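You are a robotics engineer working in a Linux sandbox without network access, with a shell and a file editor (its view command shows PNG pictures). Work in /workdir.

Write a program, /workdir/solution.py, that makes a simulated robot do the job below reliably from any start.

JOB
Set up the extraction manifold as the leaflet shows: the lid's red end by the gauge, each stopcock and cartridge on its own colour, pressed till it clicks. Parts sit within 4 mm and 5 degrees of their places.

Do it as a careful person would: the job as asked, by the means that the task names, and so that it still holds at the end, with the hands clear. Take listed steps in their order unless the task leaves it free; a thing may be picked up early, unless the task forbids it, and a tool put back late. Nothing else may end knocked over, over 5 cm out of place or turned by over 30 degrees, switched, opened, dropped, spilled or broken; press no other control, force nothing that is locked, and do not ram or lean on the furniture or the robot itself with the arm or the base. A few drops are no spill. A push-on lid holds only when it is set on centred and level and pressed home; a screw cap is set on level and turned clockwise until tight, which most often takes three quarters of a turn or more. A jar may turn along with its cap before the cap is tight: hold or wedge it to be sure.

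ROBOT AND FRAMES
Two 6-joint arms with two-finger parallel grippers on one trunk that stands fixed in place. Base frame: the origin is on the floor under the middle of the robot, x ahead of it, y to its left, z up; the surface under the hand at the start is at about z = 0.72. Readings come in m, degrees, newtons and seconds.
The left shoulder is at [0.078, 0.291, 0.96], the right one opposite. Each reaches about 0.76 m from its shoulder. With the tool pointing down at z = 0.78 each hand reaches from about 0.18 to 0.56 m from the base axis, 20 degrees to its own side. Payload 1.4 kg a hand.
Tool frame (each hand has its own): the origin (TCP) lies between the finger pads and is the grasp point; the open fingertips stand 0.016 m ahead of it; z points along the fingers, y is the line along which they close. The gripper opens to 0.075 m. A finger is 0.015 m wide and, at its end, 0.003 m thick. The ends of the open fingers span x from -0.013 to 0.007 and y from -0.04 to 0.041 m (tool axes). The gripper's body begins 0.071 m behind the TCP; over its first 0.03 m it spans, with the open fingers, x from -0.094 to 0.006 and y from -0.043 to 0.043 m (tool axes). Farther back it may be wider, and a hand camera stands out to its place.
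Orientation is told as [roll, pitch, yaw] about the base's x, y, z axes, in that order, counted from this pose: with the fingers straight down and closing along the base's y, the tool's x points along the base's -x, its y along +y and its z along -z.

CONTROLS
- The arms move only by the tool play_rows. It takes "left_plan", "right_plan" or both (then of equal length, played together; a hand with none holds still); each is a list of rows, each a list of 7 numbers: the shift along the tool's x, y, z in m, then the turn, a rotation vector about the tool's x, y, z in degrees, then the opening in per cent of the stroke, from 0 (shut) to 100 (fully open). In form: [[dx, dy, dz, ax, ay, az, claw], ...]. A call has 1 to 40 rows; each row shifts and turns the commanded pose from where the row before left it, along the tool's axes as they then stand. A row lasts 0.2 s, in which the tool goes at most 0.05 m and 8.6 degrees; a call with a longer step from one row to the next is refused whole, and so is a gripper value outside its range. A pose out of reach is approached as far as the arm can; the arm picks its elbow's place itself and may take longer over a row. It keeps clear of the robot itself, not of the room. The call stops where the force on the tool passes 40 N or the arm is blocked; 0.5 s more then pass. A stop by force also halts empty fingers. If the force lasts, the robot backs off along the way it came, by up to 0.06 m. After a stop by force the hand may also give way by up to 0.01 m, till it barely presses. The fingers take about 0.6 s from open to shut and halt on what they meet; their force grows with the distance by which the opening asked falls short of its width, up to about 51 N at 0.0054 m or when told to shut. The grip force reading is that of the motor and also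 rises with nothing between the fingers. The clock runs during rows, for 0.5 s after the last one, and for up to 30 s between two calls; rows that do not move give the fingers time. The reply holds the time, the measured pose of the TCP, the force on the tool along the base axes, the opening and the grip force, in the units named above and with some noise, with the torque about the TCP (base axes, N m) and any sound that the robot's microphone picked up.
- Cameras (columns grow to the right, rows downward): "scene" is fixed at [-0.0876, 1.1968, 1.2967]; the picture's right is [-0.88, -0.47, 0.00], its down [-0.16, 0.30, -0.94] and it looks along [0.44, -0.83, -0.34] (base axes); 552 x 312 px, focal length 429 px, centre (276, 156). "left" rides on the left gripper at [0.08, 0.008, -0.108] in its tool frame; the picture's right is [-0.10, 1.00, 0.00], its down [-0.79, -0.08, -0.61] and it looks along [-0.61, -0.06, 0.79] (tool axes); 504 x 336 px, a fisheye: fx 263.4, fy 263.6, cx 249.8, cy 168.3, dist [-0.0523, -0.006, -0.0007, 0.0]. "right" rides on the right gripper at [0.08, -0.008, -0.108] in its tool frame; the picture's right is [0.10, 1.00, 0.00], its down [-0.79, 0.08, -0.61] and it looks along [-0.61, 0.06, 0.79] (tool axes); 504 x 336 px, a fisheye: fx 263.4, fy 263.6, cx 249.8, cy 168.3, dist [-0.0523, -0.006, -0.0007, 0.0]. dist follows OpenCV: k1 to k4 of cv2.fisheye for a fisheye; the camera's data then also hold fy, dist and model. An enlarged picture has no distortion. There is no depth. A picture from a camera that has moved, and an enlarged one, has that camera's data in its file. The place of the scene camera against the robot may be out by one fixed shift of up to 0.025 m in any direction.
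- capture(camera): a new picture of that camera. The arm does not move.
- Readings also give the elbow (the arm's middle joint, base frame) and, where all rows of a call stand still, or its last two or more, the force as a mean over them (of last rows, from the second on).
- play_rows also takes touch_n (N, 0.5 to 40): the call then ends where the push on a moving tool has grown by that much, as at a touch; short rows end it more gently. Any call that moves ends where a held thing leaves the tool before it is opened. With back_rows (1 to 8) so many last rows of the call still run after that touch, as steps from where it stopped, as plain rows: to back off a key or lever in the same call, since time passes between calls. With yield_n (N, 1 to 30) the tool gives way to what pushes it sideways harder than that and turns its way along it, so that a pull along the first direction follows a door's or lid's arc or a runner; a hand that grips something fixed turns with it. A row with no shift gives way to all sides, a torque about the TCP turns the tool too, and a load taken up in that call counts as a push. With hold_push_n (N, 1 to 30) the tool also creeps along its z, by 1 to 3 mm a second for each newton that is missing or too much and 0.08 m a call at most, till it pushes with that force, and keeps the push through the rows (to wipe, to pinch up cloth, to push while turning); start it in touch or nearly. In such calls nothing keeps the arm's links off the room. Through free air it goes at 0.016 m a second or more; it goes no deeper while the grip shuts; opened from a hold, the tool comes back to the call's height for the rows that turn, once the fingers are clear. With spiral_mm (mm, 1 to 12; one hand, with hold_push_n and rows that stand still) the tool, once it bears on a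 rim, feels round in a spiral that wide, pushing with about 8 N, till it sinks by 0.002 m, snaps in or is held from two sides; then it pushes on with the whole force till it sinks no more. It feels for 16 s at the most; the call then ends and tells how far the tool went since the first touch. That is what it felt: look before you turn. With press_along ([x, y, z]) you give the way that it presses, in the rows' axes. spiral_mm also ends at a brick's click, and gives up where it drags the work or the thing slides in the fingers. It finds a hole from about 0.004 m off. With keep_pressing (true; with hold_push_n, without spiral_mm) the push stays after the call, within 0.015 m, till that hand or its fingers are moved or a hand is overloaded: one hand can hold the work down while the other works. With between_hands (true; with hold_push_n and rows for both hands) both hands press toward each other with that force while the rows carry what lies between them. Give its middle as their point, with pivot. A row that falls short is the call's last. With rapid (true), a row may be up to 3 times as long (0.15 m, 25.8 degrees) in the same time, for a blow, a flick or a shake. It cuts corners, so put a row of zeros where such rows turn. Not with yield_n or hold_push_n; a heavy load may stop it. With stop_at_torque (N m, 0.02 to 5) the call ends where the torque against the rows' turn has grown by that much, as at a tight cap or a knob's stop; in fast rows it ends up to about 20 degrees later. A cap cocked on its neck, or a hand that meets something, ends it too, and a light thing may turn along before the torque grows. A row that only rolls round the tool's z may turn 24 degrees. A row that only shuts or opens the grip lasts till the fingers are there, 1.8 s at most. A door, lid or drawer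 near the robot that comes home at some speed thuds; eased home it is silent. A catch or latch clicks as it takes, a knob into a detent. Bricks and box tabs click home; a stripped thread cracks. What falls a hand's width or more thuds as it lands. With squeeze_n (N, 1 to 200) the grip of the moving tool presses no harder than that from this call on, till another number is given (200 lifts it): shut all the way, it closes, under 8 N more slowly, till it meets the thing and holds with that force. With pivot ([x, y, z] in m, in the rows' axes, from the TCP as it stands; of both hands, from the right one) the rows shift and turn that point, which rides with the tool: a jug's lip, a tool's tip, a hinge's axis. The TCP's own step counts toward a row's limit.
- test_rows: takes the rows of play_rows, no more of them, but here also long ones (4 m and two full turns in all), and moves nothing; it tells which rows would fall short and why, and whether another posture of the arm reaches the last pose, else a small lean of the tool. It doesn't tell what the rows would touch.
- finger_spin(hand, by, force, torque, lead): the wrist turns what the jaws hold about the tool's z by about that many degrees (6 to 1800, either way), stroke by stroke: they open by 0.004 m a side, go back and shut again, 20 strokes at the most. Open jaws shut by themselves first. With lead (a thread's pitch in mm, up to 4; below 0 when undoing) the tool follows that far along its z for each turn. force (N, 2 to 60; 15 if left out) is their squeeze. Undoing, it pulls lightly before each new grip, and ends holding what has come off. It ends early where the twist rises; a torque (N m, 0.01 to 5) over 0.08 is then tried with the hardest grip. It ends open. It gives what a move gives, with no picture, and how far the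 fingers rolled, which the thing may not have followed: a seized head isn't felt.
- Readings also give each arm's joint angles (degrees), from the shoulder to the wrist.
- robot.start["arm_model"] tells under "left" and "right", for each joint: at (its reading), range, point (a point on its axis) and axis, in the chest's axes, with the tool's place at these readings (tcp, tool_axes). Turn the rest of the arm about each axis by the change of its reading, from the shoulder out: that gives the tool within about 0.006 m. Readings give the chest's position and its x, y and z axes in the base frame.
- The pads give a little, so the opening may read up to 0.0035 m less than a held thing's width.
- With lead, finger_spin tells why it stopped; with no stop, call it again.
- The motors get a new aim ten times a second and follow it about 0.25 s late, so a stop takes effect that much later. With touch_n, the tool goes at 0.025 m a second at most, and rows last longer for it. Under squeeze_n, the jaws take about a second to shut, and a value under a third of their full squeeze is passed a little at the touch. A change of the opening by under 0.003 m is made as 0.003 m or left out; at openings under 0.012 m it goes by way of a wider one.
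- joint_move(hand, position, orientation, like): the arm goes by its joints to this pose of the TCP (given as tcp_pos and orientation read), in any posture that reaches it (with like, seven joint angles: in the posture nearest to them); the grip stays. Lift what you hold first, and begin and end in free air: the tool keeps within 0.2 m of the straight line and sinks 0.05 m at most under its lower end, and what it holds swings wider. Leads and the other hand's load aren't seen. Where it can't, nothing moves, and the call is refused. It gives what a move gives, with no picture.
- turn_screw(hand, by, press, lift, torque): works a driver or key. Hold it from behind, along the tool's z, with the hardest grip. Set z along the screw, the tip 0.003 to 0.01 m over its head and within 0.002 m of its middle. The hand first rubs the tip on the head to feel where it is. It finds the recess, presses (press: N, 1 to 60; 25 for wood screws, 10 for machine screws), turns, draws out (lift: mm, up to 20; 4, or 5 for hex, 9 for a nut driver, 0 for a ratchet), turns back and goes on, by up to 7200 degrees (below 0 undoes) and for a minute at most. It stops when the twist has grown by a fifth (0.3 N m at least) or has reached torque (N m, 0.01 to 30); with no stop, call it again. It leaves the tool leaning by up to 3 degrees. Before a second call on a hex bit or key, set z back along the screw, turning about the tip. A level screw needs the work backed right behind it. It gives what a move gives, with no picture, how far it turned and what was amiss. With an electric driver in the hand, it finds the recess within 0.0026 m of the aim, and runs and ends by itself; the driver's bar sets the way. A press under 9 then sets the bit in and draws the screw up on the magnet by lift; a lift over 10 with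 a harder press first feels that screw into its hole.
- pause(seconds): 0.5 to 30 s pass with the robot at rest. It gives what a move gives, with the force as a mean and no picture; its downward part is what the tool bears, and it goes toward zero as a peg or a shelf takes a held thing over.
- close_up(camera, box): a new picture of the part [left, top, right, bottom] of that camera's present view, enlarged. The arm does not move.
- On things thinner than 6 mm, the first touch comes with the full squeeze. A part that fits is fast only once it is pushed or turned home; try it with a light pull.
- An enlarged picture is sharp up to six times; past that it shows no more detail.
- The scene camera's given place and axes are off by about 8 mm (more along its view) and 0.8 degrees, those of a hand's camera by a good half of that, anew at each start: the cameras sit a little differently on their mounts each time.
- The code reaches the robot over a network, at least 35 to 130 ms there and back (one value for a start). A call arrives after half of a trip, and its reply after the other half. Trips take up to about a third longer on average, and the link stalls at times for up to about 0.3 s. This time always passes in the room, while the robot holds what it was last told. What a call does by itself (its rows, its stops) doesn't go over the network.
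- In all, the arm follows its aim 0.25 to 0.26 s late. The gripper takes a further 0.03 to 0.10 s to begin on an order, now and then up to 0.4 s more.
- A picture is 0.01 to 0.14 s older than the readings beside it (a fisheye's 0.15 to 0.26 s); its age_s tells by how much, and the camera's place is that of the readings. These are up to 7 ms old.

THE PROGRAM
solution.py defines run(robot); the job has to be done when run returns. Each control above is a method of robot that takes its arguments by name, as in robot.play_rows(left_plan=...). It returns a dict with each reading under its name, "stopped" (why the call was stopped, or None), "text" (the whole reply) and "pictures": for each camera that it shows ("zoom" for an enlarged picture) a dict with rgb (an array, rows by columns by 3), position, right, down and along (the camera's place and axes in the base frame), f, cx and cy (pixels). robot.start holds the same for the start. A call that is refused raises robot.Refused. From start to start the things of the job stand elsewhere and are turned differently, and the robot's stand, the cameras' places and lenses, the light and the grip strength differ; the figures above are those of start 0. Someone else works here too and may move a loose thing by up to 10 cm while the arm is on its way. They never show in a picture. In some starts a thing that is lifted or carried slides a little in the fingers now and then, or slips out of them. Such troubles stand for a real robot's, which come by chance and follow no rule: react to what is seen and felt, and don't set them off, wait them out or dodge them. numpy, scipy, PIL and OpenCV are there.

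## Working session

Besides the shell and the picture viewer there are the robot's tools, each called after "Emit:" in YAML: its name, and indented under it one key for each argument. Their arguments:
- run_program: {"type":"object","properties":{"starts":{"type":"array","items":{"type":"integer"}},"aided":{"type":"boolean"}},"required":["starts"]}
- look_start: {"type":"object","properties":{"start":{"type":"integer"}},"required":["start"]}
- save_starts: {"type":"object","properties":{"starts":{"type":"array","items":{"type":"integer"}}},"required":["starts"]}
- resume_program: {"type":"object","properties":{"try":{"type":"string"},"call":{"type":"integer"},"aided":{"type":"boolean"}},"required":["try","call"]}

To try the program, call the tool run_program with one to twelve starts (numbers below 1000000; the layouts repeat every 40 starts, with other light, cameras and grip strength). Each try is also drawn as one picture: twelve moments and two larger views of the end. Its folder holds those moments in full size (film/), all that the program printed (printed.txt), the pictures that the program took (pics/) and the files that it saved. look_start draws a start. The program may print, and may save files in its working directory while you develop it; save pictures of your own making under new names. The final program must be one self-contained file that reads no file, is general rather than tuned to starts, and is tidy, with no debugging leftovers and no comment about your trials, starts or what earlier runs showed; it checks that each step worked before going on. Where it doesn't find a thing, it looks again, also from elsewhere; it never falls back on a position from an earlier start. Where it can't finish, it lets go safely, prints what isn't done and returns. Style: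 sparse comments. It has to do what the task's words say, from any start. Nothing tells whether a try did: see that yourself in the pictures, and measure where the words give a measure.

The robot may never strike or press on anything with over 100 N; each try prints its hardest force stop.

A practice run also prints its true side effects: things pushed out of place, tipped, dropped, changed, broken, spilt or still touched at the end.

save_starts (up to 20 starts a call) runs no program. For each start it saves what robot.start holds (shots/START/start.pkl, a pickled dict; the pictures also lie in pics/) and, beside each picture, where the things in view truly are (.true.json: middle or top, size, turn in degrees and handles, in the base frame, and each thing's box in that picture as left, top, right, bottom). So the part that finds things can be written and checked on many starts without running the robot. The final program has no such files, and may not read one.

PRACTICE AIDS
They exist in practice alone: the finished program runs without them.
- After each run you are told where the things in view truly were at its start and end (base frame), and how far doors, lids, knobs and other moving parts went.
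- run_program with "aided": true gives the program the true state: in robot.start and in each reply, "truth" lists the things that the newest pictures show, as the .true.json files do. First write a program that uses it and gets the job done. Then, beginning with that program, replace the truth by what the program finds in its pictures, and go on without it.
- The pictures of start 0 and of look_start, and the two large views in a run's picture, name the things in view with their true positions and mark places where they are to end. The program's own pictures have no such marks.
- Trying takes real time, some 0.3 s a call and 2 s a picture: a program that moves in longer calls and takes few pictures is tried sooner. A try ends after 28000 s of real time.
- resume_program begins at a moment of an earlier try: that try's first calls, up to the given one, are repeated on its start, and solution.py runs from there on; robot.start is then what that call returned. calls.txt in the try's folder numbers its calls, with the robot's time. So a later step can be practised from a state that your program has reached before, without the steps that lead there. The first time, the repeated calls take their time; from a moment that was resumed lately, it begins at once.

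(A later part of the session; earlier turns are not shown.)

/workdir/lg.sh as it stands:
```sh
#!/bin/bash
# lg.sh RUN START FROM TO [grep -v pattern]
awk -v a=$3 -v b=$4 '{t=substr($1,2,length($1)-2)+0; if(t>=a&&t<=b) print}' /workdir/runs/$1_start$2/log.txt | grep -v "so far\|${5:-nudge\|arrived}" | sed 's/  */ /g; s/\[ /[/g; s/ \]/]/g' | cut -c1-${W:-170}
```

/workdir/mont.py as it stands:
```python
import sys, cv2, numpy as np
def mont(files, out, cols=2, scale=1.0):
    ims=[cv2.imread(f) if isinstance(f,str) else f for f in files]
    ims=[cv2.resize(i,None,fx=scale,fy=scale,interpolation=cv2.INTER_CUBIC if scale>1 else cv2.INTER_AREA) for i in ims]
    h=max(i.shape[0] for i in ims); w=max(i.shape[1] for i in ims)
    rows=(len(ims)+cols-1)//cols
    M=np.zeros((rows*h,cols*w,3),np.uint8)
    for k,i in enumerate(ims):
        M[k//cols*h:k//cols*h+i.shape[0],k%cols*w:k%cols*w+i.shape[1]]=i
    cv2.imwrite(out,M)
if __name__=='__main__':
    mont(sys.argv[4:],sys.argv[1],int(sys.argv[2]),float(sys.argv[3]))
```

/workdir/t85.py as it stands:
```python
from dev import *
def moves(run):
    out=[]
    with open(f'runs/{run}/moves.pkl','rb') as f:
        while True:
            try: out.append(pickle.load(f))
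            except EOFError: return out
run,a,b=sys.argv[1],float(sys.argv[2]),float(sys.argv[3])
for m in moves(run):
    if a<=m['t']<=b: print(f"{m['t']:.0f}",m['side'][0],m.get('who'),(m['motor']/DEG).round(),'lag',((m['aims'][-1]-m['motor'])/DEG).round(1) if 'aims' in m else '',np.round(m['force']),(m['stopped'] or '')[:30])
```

```bash
cd /workdir && ./lg.sh 023 22 1518 1600 | cut -c1-170 | grep -v "travel\|arrived\|watch" | head -40;  ./lg.sh 023 22 349 480 | cut -c1-170 | grep -v "travel\|arrived\|watch" | head -50; grep -l "heard: pop" runs/02[0-3]*/log.txt; d=runs/023_start22; ls $d/film | tail -3
```

```text
[1518] CHECKPOINT blue cartridge call 1050 cpu 159 wall 2227
[1518] == purple cartridge 0 5
[1518] leg left 6.206 tilt 62 [7.08 12.26 31.4] w0.015 to purple stopcock [0.56 0.32 0.88]
[1527] fit183 spot purple cartridge q0.72 [-0.85 1.76 1.49] [0.29 0.03 1.]
[1527] fit184 rack cartridge rack q0.70 [3.14 -1.23 1.08] [0. 0.09 0.36]
[1529] fit185 spot purple cartridge q0.66 0.74/181 0.61/239 [0.14 -0.54 -0.13] [0.27 -0.02 -0.06]
[1529] fit186 rack cartridge rack q0.76 [0.34 -1.04 -2.36] [0.05 0.15 -0.31]
[1529] aimed 0 [0.73 0.91] [0.59 0.22 -0.]
[1532] aimed 1 [0.24 0.13] [0.43 0.24 0.23]
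[1535] shut 0.0139 [1.41 0. -3.51] 0.1723
[1537] fit187 hold purple cartridge q0.81 [0.28 -0.13 0.23] [0.38 -0.04 -0.17]
[1537] seat 1.941 purple stopcock -165 0
[1547] fit188 sight purple cartridge q0.48 0.70/39 0.38/56 [-0.02 0.89 -0.03] [0.28 -0.93 0.03]
[1547] fit188 sight lid q0.76 0.79/190 0.74/128 [1.61 -1.93 2.82] [-0.45 -0.65 0.35]
[1547] seat 1.807 purple stopcock -165 0
[1551] fit189 sight purple cartridge q0.51 0.79/38 0.39/66 [0.22 0.37 0.01] [0.09 0.11 -0.01]
[1551] fit189 sight lid q0.70 0.73/144 0.69/82 [0.1 -0.25 0.52] [0. 0.21 0.28]
[1557] aimed 5 [0.95 -0.66] [-0.44 -0.1 -0.07]
[1559] dipped [-0.42 0.77 -2.14]
[1560] PECK cartridge stopcock 0 [0.49 1.88 -7.62]
[1562] press 8 15.85 [-0.72 0.28 1.17] None
[1563] SAYS heard: snap
[1563] press 14 16.26 [-0.06 -1.9 -6.05] None
[1568] SAYS heard: pop
[1568] CHECKPOINT purple cartridge call 1082 cpu 163 wall 2312
[1576] anchored left True [0.05 -0.12 0.22 0.01 0.08 -0.17]
[1578] fit190 lid lid q0.81 [-5.43 -2.14 2.95] [0.39 0.78 -0.95]
[1578] LEVEL [-5.8 -1.98 2.95] [0.16 1.17 -0.21]
[1586] fit191 lid lid q0.81 [2.4 -1.47 -2.54] [-0.03 -0.99 0.34]
[1586] LEVEL [-3.15 -3.51 0.4] [0.1 0.18 0.13]
[1599] cpu 164.8
[349] fit43 sight vial q0.75 0.67/121 0.85/150 [-0.62 0.94 0.8] [-1.22 0.45 0.04]
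[349] fit43 sight carrier q0.86 0.93/115 0.85/375 [-0.67 0.58 -0.69] [-0.29 -0.27 0.39]
[349] SEATED vial [-0.54 -0.51 1.42] [-0.81 0.86 -0.36]
[349] CHECKPOINT vial call 259 cpu 43 wall 538
[349] == lid 0 2.2
[349] leg left 3.931 tilt 30 [-7.02 -2.67 39.16] w0.028 to tank [0.47 0.32 0.83]
[360] fit44 spot lid q0.78 [6.87 -3.11 4.07] [-0.14 0. -0.02]
[360] leg left 4.852 tilt 40 [-8.41 -2.26 38.39] w0.028 to tank [0.47 0.32 0.83]
[362] fit45 spot lid q0.18 [9.22 -7.3 0.85] [-0.04 -0.05 -0.51]
[362] TROUBLE the lid is not where it was [0.62 0.04 0.74]
[376] fit46 search lid q0.50 0.15/341 0.69/335 0.70/287 [-0.67 0.38 -0.92] [0.19 0.09 0.91]
[376] leg left 4.639 tilt 40 [-8.41 -2.26 38.39] w0.028 to tank [0.47 0.32 0.83]
[382] fit47 spot lid q0.17 [7.06 -1.53 -1.03] [-0.07 0.01 -1.29]
[382] TROUBLE the lid is not where it was [0.62 0.04 0.74]
[389] fit48 search lid q0.76 0.83/350 0.82/334 0.63/328 [-2.26 0.2 1.48] [-0. -0.03 -0.74]
[389] leg left 4.366 tilt 30 [-7.02 -2.67 39.16] w0.028 to tank [0.47 0.32 0.83]
[392] fit49 spot lid q0.16 [-7.15 1.61 -3.17] [0.03 0.05 -0.65]
[392] TROUBLE the lid is not where it was [0.62 0.04 0.74]
[398] fit50 search lid q0.56 0.13/343 0.73/333 0.83/336 [1.46 -0.29 -0.24] [-0.07 0.03 0.47]
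[398] leg left 4.252 tilt 40 [-8.41 -2.26 38.39] w0.028 to tank [0.47 0.32 0.83]
[402] fit51 spot lid q0.18 [9.51 -2.51 -1.68] [-0.06 -0. -1.22]
[402] TROUBLE the lid is not where it was [0.62 0.04 0.74]
[407] fit52 search lid q0.81 0.83/349 0.80/334 0.81/336 [-0.3 -0.16 0.97] [-0.01 -0.05 -0.28]
[407] leg left 4.85 tilt 40 [-28.41 -2.26 38.39] w0.028 to tank [0.47 0.32 0.83]
[411] fit53 spot lid q0.77 [6.86 -3.6 6.92] [-0.44 -0.41 -0.85]
[412] fit54 spot lid q0.52 0.78/289 0.31/347 [0.07 -0.78 0.53] [-0.05 -0.13 0.04]
[415] aimed 3 [2.12 -0.68] [-0.25 -0.74 0.44]
[417] aimed 0 [0.82 -0.51] [-0.14 -0.35 0.42]
[422] shut 0.0286 [-2.3 0. -2.32] 0.03972
[423] SAYS stopped in row 3 (left hand): the held thing left the tool; the commanded pose is now the measured one
[423] anchored left True [-0.01 -1.71 -0.51 -1.61 -1.28 -0.59]
[423] anchored right True [0.03 0.38 -0.87 0.22 -0.15 0.06]
[423] TROUBLE the lid left the fingers [0.64 0.02 0.81]
[432] fit55 search lid q0.41 0.16/348 0.83/352 0.22/325 [-28.23 15.26 -79.09] [4.49 7.62 0.67]
[444] fit56 search lid q0.66 0.84/332 0.74/314 0.32/239 [-24.73 15.79 -77.19] [4.73 7.8 0.35]
[444] leg right 7.091 tilt 50 [29.55 -0.6 33.9] w0.028 to None [0.57 0.1 0.72]
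[454] fit57 spot lid q0.75 [4.79 -0.84 9.03] [-0.32 -0.01 0.3]
[455] fit58 spot lid q0.47 0.69/266 0.30/311 [0.48 1.73 -2.04] [0.22 0.27 -0.14]
[455] aimed 0 [-0.51 0.8] [-0.06 0.29 -0.27]
[458] aimed 1 [0.58 0.74] [-0.3 -0.22 0.1]
[461] shut 0.0287 [-0.74 -0. -0.28] 0.4894
[463] fit59 hold lid q0.36 [1.4 -0.63 -1.44] [-1.29 -5.19 -0.73]
[463] seat 0.2408 None -90 0
[468] lowered [1.4 1.19 4.86]
[472] leg left 1.255 tilt 20 [-5.41 -1.02 36.31] w0.028 to tank [0.47 0.32 0.83]
[480] fit60 spot lid q0.83 [2.22 -1.86 1.11] [-0.02 0.23 -0.72]
runs/023_start22/log.txt
09_1119s.png
10_1379s.png
11_1599s.png
```

View /workdir/runs/023_start22/film.png

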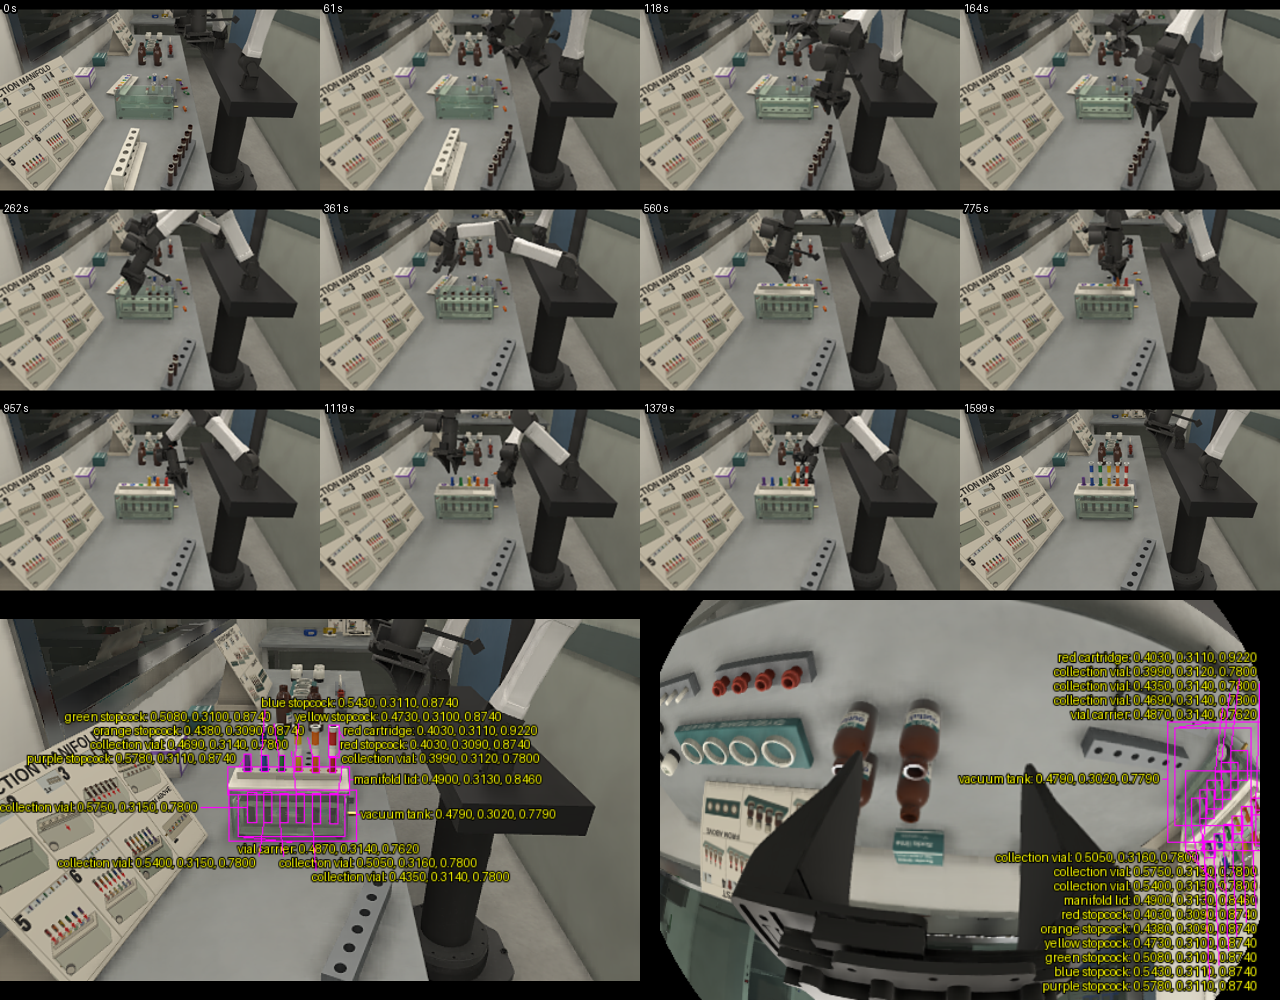

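```bash
cd /workdir && d=runs/023_start22 && python3 t85.py 023_start22 1559 1572 | cut -c1-220; python3 mont.py v/a.png 3 1.0 $d/f189_sight0.jpg $d/f190_lid0.jpg $d/f191_lid0.jpg $d/f044_spot0.jpg $d/f045_spot0.jpg $d/f054_spot1.jpg; grep -n "pop" -B1 -A1 $d/calls.txt | cut -c1-300 | head
```

```text
1560 l press [ 14.  56.  49.  74. 153.  89.] lag [-0.5  1.8  2.8 -1.6 -5.9 -0.8] [ 5. -4.  9.] 
1562 l press [ 13.  54.  51.  73. 150.  89.] lag [-0.5  1.6  1.4 -0.2 -7.8 -0.9] [-1.  0.  6.] 
1563 l press [ 13.  55.  49.  74. 148.  89.] lag [ -0.2   5.    2.6  -0.4 -10.8  -0.9] [-7.  2. 13.] 
1564 l press [ 13.  55.  48.  74. 149.  89.] lag [ 0.1 -0.2  1.5 -0.7 -0.8 -0.1] [ 6. -3.  3.] 
1566 l grip [ 13.  55.  49.  74. 149.  89.] lag [ 0.  -0.   1.1 -0.7 -0.7 -0.1] [0. 0. 0.] 
1568 l follow [ 13.  60.  23.  72. 149.  88.] lag [ 0.1  2.  -1.6 23.1 -0.8  0.9] [-7.  6. -5.] 
```

```bash
cd /workdir && wc -l src/* && cat src/10_base.py src/20_arm.py
```

```text
   211 src/10_base.py
   301 src/20_arm.py
   220 src/30_view.py
   147 src/35_shapes.py
    50 src/36_models.py
   257 src/40_fit.py
   178 src/50_find.py
   172 src/60_space.py
   173 src/62_grips.py
   168 src/64_routes.py
   140 src/70_bench.py
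   307 src/72_eyes.py
   377 src/75_hands.py
   187 src/80_job.py
   151 src/90_dev.py
  3039 total
"""Sets up the extraction manifold: carrier, vials, lid, stopcocks, cartridges."""
import math
import os
from contextlib import suppress
from copy import copy
from dataclasses import dataclass, field, replace
from functools import cache, cached_property
from itertools import combinations, product

os.environ.setdefault("OPENBLAS_NUM_THREADS", "1")

import cv2
import numpy as np
from numpy.linalg import inv

cv2.setNumThreads(1)

DEG = math.pi / 180
EX, EY, EZ = np.eye(3)
TABLE = 0.72
SIDES = {"left": 1, "right": -1}


class Failed(Exception):
    """A step did not work out."""


class Stuck(Failed):
    """There is no point in trying the step again just now."""


# ---------------------------------------------------------------- geometry

def norm(v):
    return np.sqrt((np.asarray(v) ** 2).sum(-1))


def unit(v):
    return np.asarray(v) / (norm(v)[..., None] + 1e-12)


def cross(a, b):
    a, b = np.asarray(a), np.asarray(b)
    return np.stack([a[..., 1] * b[..., 2] - a[..., 2] * b[..., 1],
                     a[..., 2] * b[..., 0] - a[..., 0] * b[..., 2],
                     a[..., 0] * b[..., 1] - a[..., 1] * b[..., 0]], -1)


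def skew(v):
    return cross(np.eye(3), np.asarray(v)[..., None, :])


def wrap(angle):
    return (angle + math.pi) % (2 * math.pi) - math.pi


def turn(axis, angle):
    """Rotation about axis 0, 1 or 2; the angle may be an array."""
    i, j = (axis + 1) % 3, (axis + 2) % 3
    R = np.zeros(np.shape(angle) + (3, 3))
    R[..., axis, axis] = 1
    R[..., i, i] = R[..., j, j] = np.cos(angle)
    R[..., j, i] = np.sin(angle)
    R[..., i, j] = -R[..., j, i]
    return R


def rot(vector):
    K, angle = skew(vector), norm(vector)[..., None, None] / math.pi
    return np.eye(3) + np.sinc(angle) * K + np.sinc(angle / 2) ** 2 / 2 * K @ K


def rotvec(R):
    v = np.array([R[2, 1] - R[1, 2], R[0, 2] - R[2, 0], R[1, 0] - R[0, 1]]) / 2
    sine, cosine = norm(v), (np.trace(R) - 1) / 2
    if sine < 1e-4 and cosine < 0:
        return cv2.Rodrigues(np.ascontiguousarray(R))[0].ravel()
    return v * (math.atan2(sine, cosine) / (sine + 1e-15))


def pose(R=None, p=(0, 0, 0)):
    R, p = np.eye(3) if R is None else R, np.asarray(p, float)
    T = np.zeros(np.broadcast_shapes(R.shape[:-2], p.shape[:-1]) + (4, 4))
    T[..., :3, :3], T[..., :3, 3], T[..., 3, 3] = R, p, 1
    return T


def flat(x, y, z, yaw):
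    return pose(turn(2, yaw), (x, y, z))


def apply(T, points):
    return np.asarray(points) @ T[:3, :3].T + T[:3, 3]


def shifted(T, shift):
    return pose(T[..., :3, :3], T[..., :3, 3] + shift)


def turned(T, vector, about):
    R = rot(vector)
    return pose(R @ T[:3, :3], about + R @ (T[:3, 3] - about))


def motion(twist, about):
    """The rigid motion with this shift of a point and this turn round it."""
    R = rot(twist[..., 3:])
    return pose(R, about + twist[..., :3] - R @ about)


def twist_of(change, about):
    return np.r_[apply(change, about) - about, rotvec(change[:3, :3])]


def yaw_of(T):
    return math.atan2(T[1, 0], T[0, 0])


def spin_between(a, b):
    """How far pose b is turned from pose a about its own z."""
    return yaw_of(a[:3, :3].T @ b[:3, :3])


def heading(angle):
    return np.array([math.cos(angle), math.sin(angle), 0.0])


def frame_along(z, x_hint):
    z = unit(z)
    x = unit(x_hint - z * (z @ x_hint))
    return np.stack([x, cross(z, x), z], 1)


# -------------------------------------------------------------- kinematics

DOWN = np.diag([-1.0, 1.0, -1.0])
WRIST_TO_TCP = np.array([0.044, 0.0, 0.16626])
UPPER_ARM, FOREARM, WRIST_LINK = 0.26412, (-0.0601, 0.24503), 0.07422
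LOW = np.array([-148, -88, 2, -88, 2, -118]) * DEG
HIGH = np.array([173, 118, 175, 88, 178, 118]) * DEG
STIFFNESS = np.array([80, 80, 80, 10, 10, 10.0])
# A finger's outline in the tool's x and z, with its thickness there.
FINGER = [(0.0055, 0.016, 0.002), (-0.009, 0.016, 0.002), (0.006, -0.012, 0.0065), (-0.032, -0.012, 0.0065),
          (0.006, -0.052, 0.022), (-0.064, -0.052, 0.022)]
LINK_MASS = np.array([1.4, 1.0, 0.45, 0.4, 0.7])


def shoulder(side):
    return np.array([0.06, 0.3 * SIDES[side], 0.96])


def chain(side, q):
    """Joint origins, joint axes and tool pose; q may be a stack of postures."""
    s, q = SIDES[side], np.asarray(q)
    R1 = turn(2, -s * q[..., 0])
    R2, R3, R4 = (R1 @ turn(1, q[..., 1:k].sum(-1)) for k in (2, 3, 4))
    R6 = R4 @ turn(0, -s * (q[..., 4] - math.pi / 2)) @ turn(2, -s * q[..., 5])
    p1 = shoulder(side) + 0 * R1[..., 0]
    p2 = p1 + 0.0199 * R1[..., 0]
    p3 = p2 + UPPER_ARM * R2[..., 2]
    p4 = p3 + FOREARM[0] * R3[..., 0] + FOREARM[1] * R3[..., 2]
    p5 = p4 + WRIST_LINK * R4[..., 2]
    origins = np.stack([p1, p2, p3, p4, p5, p5], -2)
    axes = np.stack([-s * R1[..., 2], R1[..., 1], R1[..., 1], R1[..., 1],
                     -s * R4[..., 0], -s * R6[..., 2]], -2)
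    return origins, axes, pose(R6, p5 + R6 @ WRIST_TO_TCP)


def fk(side, q):
    return chain(side, q)[2]


def ik(side, T):
    """Joint angles for tool poses, and their slack (rad) to limits and singular postures."""
    s, R = SIDES[side], T[..., :3, :3]
    w = T[..., :3, 3] - R @ WRIST_TO_TCP - shoulder(side)
    azimuth = np.arctan2(w[..., 1], w[..., 0])
    L = turn(2, -azimuth) @ R
    lean = -np.arcsin(np.clip(L[..., 1, 2], -1, 1))
    pitch = np.arctan2(L[..., 0, 2], L[..., 2, 2]) % (2 * math.pi)
    M = turn(0, -lean) @ turn(1, -pitch) @ L
    r = np.hypot(w[..., 0], w[..., 1]) - 0.0199 - WRIST_LINK * np.sin(pitch)
    z = w[..., 2] - WRIST_LINK * np.cos(pitch)
    fore = math.hypot(*FOREARM)
    c = (r * r + z * z - UPPER_ARM ** 2 - fore ** 2) / (2 * UPPER_ARM * fore)
    bend = np.arccos(np.clip(c, -1, math.cos(9 * DEG)))
    q2 = np.arctan2(r, z) - np.arctan2(fore * np.sin(bend), UPPER_ARM + fore * np.cos(bend))
    q3 = bend + math.atan2(-FOREARM[0], FOREARM[1])
    q = np.stack([-s * azimuth, q2, q3, pitch - q2 - q3, math.pi / 2 - s * lean,
                  -s * np.arctan2(M[..., 1, 0], M[..., 0, 0])], -1)
    slack = np.minimum(np.minimum(q - LOW, HIGH - q).min(-1), 72 * DEG - abs(lean))
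    return q, np.minimum(slack, (np.arccos(np.clip(c, -1, 1)) - 12 * DEG) / 2 - np.maximum(c - 1, 0))


def jacobian(side, q, point=(0, 0, 0)):
    """Rows: velocity of a point given in the tool frame, then angular velocity."""
    origins, axes, T = chain(side, q)
    point = T[..., :3, 3] + T[..., :3, :3] @ point
    return np.swapaxes(np.concatenate([cross(axes, point[..., None, :] - origins), axes], -1), -1, -2)


def gravity_torque(side, q):
    origins, axes, T = chain(side, q)
    wrist, ahead = origins[..., 4, :], T[..., :3, 2]
    centres = np.stack([(origins[..., k, :] + origins[..., k + 1, :]) / 2 for k in (1, 2, 3)]
                       + [wrist + 0.02 * ahead, wrist + 0.075 * ahead + 0.005 * T[..., :3, 0]], -2)
    borne = LINK_MASS * (np.arange(1, 6) >= np.arange(6)[:, None])
    lever = borne @ centres - borne.sum(1)[:, None] * origins
    return (cross(lever, -9.81 * EZ) * axes).sum(-1)


# ------------------------------------------------------------------ the arms

SAG = np.array([0, 0.05, 0.07, 0.2, 0.3, 0]) * DEG
LASH = np.array([0.12, 0.05, 0.03, 0.07, 0.1, 0.16]) * DEG
LOADED_LASH = np.array([0, 0.04, 0.0, 0.13, 0.08, 0.07]) * DEG
DRAG = np.array([0.3, 0.3, 0.4, 0.55, 0.72, 0.52]) * DEG
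DRAG_PER_NM = np.array([0, 0.11, 0.11, 0.45, 0.3, 0]) * DEG
# How far a nudge of each joint tends to go wrong: going on, and turning back.
SCATTER = np.array([[0.06, 0.2, 0.2, 0.06, 0.06, 0.07], [0.2, 0.35, 0.35, 0.14, 0.14, 0.15]]) * DEG
NUDGES = [list(joints) for count in range(1, 6) for joints in combinations((0, 2, 3, 4, 5), count)]
STROKE = 0.075
LEAN = turned(np.eye(4), (0, -1.1 * DEG, 0), np.array([0.28, 0, TABLE]))


def read_pose(reply, side):
    roll, pitch, yaw = np.array(reply[side + "_orientation"]) * DEG
    return pose(turn(2, yaw) @ turn(1, pitch) @ turn(0, roll) @ DOWN, reply[side + "_tcp_pos"])


class Arm:
    """One soft arm. Callers deal in true poses; offsets, sag and friction are made up for here."""

    def __init__(self, robot, side):
        self.robot, self.side = robot, side
        self.offset, self.base, self.bias = np.zeros(6), LEAN, np.zeros(3)
        self.claw, self.way = 100.0, np.zeros(6)
        self.held, self.grasp, self.width, self.weight, self.clicked = None, np.eye(4), 0.0, 0.0, False
        # Lag of each joint behind its command: (drag + drag per N m * load) * way + bias.
        self.lag = np.stack([DRAG, DRAG_PER_NM, np.zeros(6)], 1)
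        self.lag_cov = np.array([np.diag([0.25 * DEG, 0.3 * k + 1e-6, 0.3 * DEG]) ** 2 for k in DRAG_PER_NM])
        self.read(robot.start)
        self.other, self.adrift = None, True
        self.aim, self.aim_pose = self.motor, read_pose(robot.start, side)
        picture = robot.start["pictures"][side]
        self.mount = inv(read_pose(robot.start, side)) @ picture_pose(picture)
        self.lens, self.cast = Lens(picture), np.ones(3, np.float32)

    # -- where it is

    def read(self, reply):
        self.reply, side = reply, self.side
        q = np.array(reply[side + "_joint angles"])[[0, 1, 3, 4, 5, 6]] * DEG
        J = jacobian(side, q)[:3]
        miss = np.array(reply[side + "_tcp_pos"]) - fk(side, q)[:3, 3]
        self.motor = q + J.T @ np.linalg.solve(J @ J.T + 0.05 * np.eye(3), miss)
        self.gap = reply[side + "_finger_gap"]
        self.clicked |= "snap" in reply["text"] or "click" in reply["text"]
        self.correct(0)

    def correct(self, shift):
        """Takes note that hereabouts the tool is off by this much."""
        self.base, self.bias = shifted(self.base, shift), self.bias + shift
        if self.held:
            self.held.pose = self.tool @ inv(self.grasp)

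    def anchor(self):
        """At the start and after a stop the command isn't known exactly, so it is set anew."""
        q = self.motor if self.motor[2] > 20 * DEG else ik(self.side, fk(self.side, self.motor))[0]
        self.aim = q + self.lead(q, 0 * self.way)
        self.aim_pose = fk(self.side, self.aim)
        R = self.aim_pose[:3, :3] @ DOWN
        angles = np.arctan2((R[2, 1], -R[2, 0], R[1, 0]), (R[2, 2], norm(R[:2, 0]), R[0, 0])) / DEG
        with suppress(self.robot.Refused):
            self.read(self.robot.joint_move(hand=self.side, position=self.aim_pose[:3, 3].tolist(), orientation=angles.tolist(),
                                            like=np.insert(q / DEG, 2, 0).tolist()))
            self.adrift = bool(self.reply["stopped"])
        note("anchored", self.side, not self.adrift, (self.aim - self.motor) / DEG)

    def wind(self, q, way):
        """How far the links stand from the motors."""
        torque = gravity_torque(self.side, q)
        return self.offset + SAG * torque + LOADED_LASH * np.tanh(torque / 0.05) - LASH * way

    @property
    def q(self):
        return self.motor + self.wind(self.motor, self.way)

    @property
    def tool(self):
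        return self.fk(self.q)

    def fk(self, q):
        return self.base @ fk(self.side, q)

    def ik(self, T):
        return ik(self.side, inv(self.base) @ T)

    def jacobian(self, q, point):
        return np.kron(np.eye(2), self.base[:3, :3]) @ jacobian(self.side, q, point)

    # -- what it holds

    def hold(self, thing, place):
        self.held, thing.pose, self.grasp = thing, place, inv(place) @ self.tool

    @property
    def tip(self):
        """The held thing's lower end in the tool frame."""
        return inv(self.grasp)[:3, 3]

    @property
    def emptied(self):
        return self.claw == 0 and self.gap < max(self.width - 0.005, 0.0012)

    def tool_for(self, station, height):
        return shifted(station.pose, height * EZ) @ self.grasp

    def set_gap(self, gap):
        self.claw = float(np.clip(100 * gap / STROKE, 0, 100))

    def grip(self, gap, rows):
        self.set_gap(gap)
        self.send([self.aim] * rows)

    # -- friction

    def _lag_terms(self, q, way):
        load = abs(gravity_torque(self.side, q))
        return np.stack([way, way * load, np.ones_like(load)], -1)

    def lead(self, q, way):
        """How far the command must lie beyond the motors to move them this way."""
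        borne = self.weight * self.jacobian(q, self.tip)[..., 2, :] / STIFFNESS if self.weight else 0
        return (self._lag_terms(q, way) * self.lag).sum(-1) + borne

    def command(self, q, way):
        return q - self.wind(q, way) + self.lead(q, way)

    @property
    def stray(self):
        """How the present lag differs from the expected one."""
        return self.aim - self.motor - self.lead(self.motor, self.way)

    def learn(self, before):
        moved = (self.motor - before) * self.way > 0.3 * DEG
        terms, miss = self._lag_terms(self.motor, self.way), self.stray
        for j in np.flatnonzero(moved & (abs(miss) < 1.2 * DEG) & (not self.weight)):
            self.lag_cov[j][2, 2] += (0.03 * DEG) ** 2
            spread = self.lag_cov[j] @ terms[j]
            gain = spread / (terms[j] @ spread + (0.2 * DEG) ** 2)
            self.lag[j] += gain * miss[j]
            self.lag_cov[j] -= np.outer(gain, spread)

    def aims_for(self, path):
        """Commands that make the links follow these joint angles; joints that needn't move are eased."""
        path, ways = np.array(path), []
        here, way = self.q, self.way.copy()
        for k, q in enumerate(path):
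            soon = path[min(k + 2, len(path) - 1)] - here
            way = np.where(abs(soon) > 0.1 * DEG, np.sign(soon), way)
            here = np.where((q - here) * way > 0, q, here)
            ways.append(way)
        still = (abs(path - self.q) <= 0.1 * DEG).all(0)
        slack = self.motor + self.lead(self.motor, 0 * way)
        eased = slack + np.clip((self.aim - slack) / 2, -DRAG, DRAG)
        self.way = way
        return np.where(still, eased, self.command(path, np.array(ways)))

    # -- moving

    def rows(self, aims):
        """Rows of play_rows that lead through these commanded joint angles."""
        rows, ahead = [], [np.clip(aim, LOW + [0, 0, 18 * DEG, 0, 0, 0], HIGH) for aim in aims]
        while ahead:
            T = fk(self.side, ahead[0])
            step = inv(self.aim_pose) @ T
            shift, spin = step[:3, 3], rotvec(step[:3, :3]) / DEG
            if norm(shift) > 0.049 or norm(spin) > 8.5:
                ahead.insert(0, (self.aim + ahead[0]) / 2)
            else:
                rows.append([*shift.tolist(), *spin.tolist(), self.claw])
                self.aim, self.aim_pose = ahead.pop(0), T
        return rows

    def send(self, aims):
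        note_aims(self, aims)
        if abs(np.diff([self.aim, *aims], axis=0)).max() > 30 * DEG:
            raise Failed("a pose is out of the arm's reach")
        return play({self: self.rows(aims)})

    def follow(self, path, free=True):
        before = self.motor
        stopped = self.send(self.aims_for([*path, path[-1]]))
        if free and not stopped:
            self.learn(before)
        return stopped

    def joint_path(self, goal, start, pace):
        T = fk(self.side, np.linspace(start, goal, 9))
        steps = inv(T[:-1]) @ T[1:]
        need = max(norm(steps[:, :3, 3]).max() / 0.04, max(norm(rotvec(s[:3, :3])) for s in steps) / (7 * DEG))
        return list(np.linspace(start, goal, int(8 * need / pace) + 2)[1:])

    def glide(self, goal, step=0.01, free=True):
        """Moves the tool along a straight line."""
        start = self.tool
        twist = twist_of(goal @ inv(start), start[:3, 3])
        count = int(max(norm(twist[:3]) / step, norm(twist[3:]) / (4 * DEG))) + 1
        poses = motion(np.linspace(0, 1, count + 1)[1:, None] * twist, start[:3, 3]) @ start
        return self.follow(self.ik(poses)[0], free)

    def rise(self, height, step=0.008, free=False):
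        return self.glide(shifted(self.tool, height * EZ), step, free)

    def swung(self, q, point, height):
        """The posture in which the shoulder alone has brought a point of the tool to this height."""
        q = q.copy()
        for _ in range(3):
            q[1] += (height - apply(self.fk(q), point)[2]) / self.jacobian(q, point)[2, 1]
        return q

    def above(self, goal, point, height):
        return self.swung(self.ik(goal)[0], point, apply(goal, point)[2] + height)

    def dip(self, point, height):
        """Moves the shoulder alone, so that the tool keeps to a known arc however the joint sticks."""
        count = int(abs(apply(self.tool, point)[2] - height) / 0.005) + 1
        return self.follow(np.linspace(self.q, self.swung(self.q, point, height), count + 1)[1:], False)

    def settle(self, point, height):
        for _ in range(2):
            if abs(apply(self.tool, point)[2] - height) > 0.0012:
                self.nudge(self.swung(self.q, point, height) - self.q)

    def take_aim(self, goal, point, within, turn_within, tries=5):
        """Nudges as few joints as will do, till a dip would bring a point of the tool to its place in the goal.

        Returns how far the point has been moved."""
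        start = apply(self.tool, point)
        scale = np.r_[within, within, 0.006, np.ones(3) * turn_within]
        for tried in range(tries + 1):
            q = self.swung(self.q, point, apply(goal, point)[2])
            T, J = self.fk(q), self.jacobian(q, point)
            miss = twist_of(goal @ inv(T), apply(T, point)) / scale
            effect = (J - np.outer(J[:, 1] * (1, 1, 0, 1, 1, 1), J[2] / J[2, 1])) / scale[:, None]
            least, change = miss @ miss, np.zeros(6)
            if norm((miss * scale)[:3]) > 0.04 or norm((miss * scale)[3:]) > 25 * DEG:
                raise Failed("the hand is far from its aim")
            if tried == tries or norm(miss[:2]) < 1 and norm(miss[3:]) < 1.5:
                break
            for joints in NUDGES:
                step = np.zeros(6)
                step[joints] = np.linalg.lstsq(effect[:, joints], miss, rcond=None)[0]
                scatter = np.where(step * self.way > 0, *SCATTER) * (step != 0) * norm(effect.T)
                cost = norm(effect @ step - miss) ** 2 + scatter @ scatter * (0.3 if tried < 2 else 1)
                if cost < least and abs(step).max() < 12 * DEG:
                    least, change = cost, step
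            if not change.any():
                break
            note_nudge(self, miss * scale, change)
            self.nudge(change)
        note("aimed", tried, 1000 * (miss * scale)[:2], (miss * scale)[3:] / DEG)
        return norm(apply(self.tool, point) - start)

    def nudge(self, change):
        way = np.where(change == 0, self.way, np.sign(change))
        spare = np.where(way == self.way, np.clip(self.stray * way, -0.1 * DEG, 0.5 * DEG), 0) * way
        aim = np.where(change == 0, self.aim, self.command(self.q + change, way) + spare)
        self.way = way
        self.send([aim] * 2)

    def press(self, goal, push, at, rows=3, keen=1):
        """Makes for a pose, with a push at a point of the tool that grows over the rows; if keen, against the joints' friction."""
        q = self.ik(goal)[0]
        self.way = np.where(abs(q - self.q) > 0.1 * DEG, np.sign(q - self.q), self.way)
        aim = self.command(q, keen * self.way) + push @ self.jacobian(q, at)[:3] / STIFFNESS
        return self.send([*np.linspace(self.aim, aim, rows + 1)[1:], aim])

    def urge(self, way, length, most):
        """Steps the fingertips along this way, pushing as hard as that takes up to the most; returns how far they got."""
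        start, gone, push, risen = self.tool, 0.0, 0.0, 0.0
        for _ in range(16):
            if gone < length and push <= most:
                self.press(shifted(start, (gone + 0.005) * way - risen * EZ), push * (way - 0.25 * EZ), PADS, 2)
                moved = apply(self.tool, PADS) - apply(start, PADS)
                note("urged", push, 1000 * moved @ way, 1000 * moved[2])
                push = push + 1.5 if moved @ way < gone + 0.002 else max(push - 1.5, 0)
                gone, risen = moved @ way, np.clip(risen + 0.7 * moved[2], -0.004, 0.008)
        return gone


def play(plans):
    """Plays the rows of one or both arms; tells why they were stopped, if they were."""
    one, length = next(iter(plans)), max(len(rows) for rows in plans.values())
    for first in range(0, length, 40):
        count = min(40, length - first)
        reply = one.robot.play_rows(**{arm.side + "_plan": (rows[first:] + [[0] * 6 + [arm.claw]] * count)[:count]
                                       for arm, rows in plans.items()})
        for arm in one, one.other:
            arm.read(reply)
            arm.adrift |= bool(reply["stopped"]) or f"{arm.side} hand out of reach" in reply["text"]
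        note_reply(reply, plans)
        for arm in one, one.other:
            if arm.adrift and (reply["stopped"] or first + count == length):
                arm.anchor()
        for arm in plans:
            if arm.held and arm.emptied:
                raise Failed(f"the {arm.held.kind} left the fingers")
        if reply["stopped"]:
            return reply["stopped"]
    return None
```

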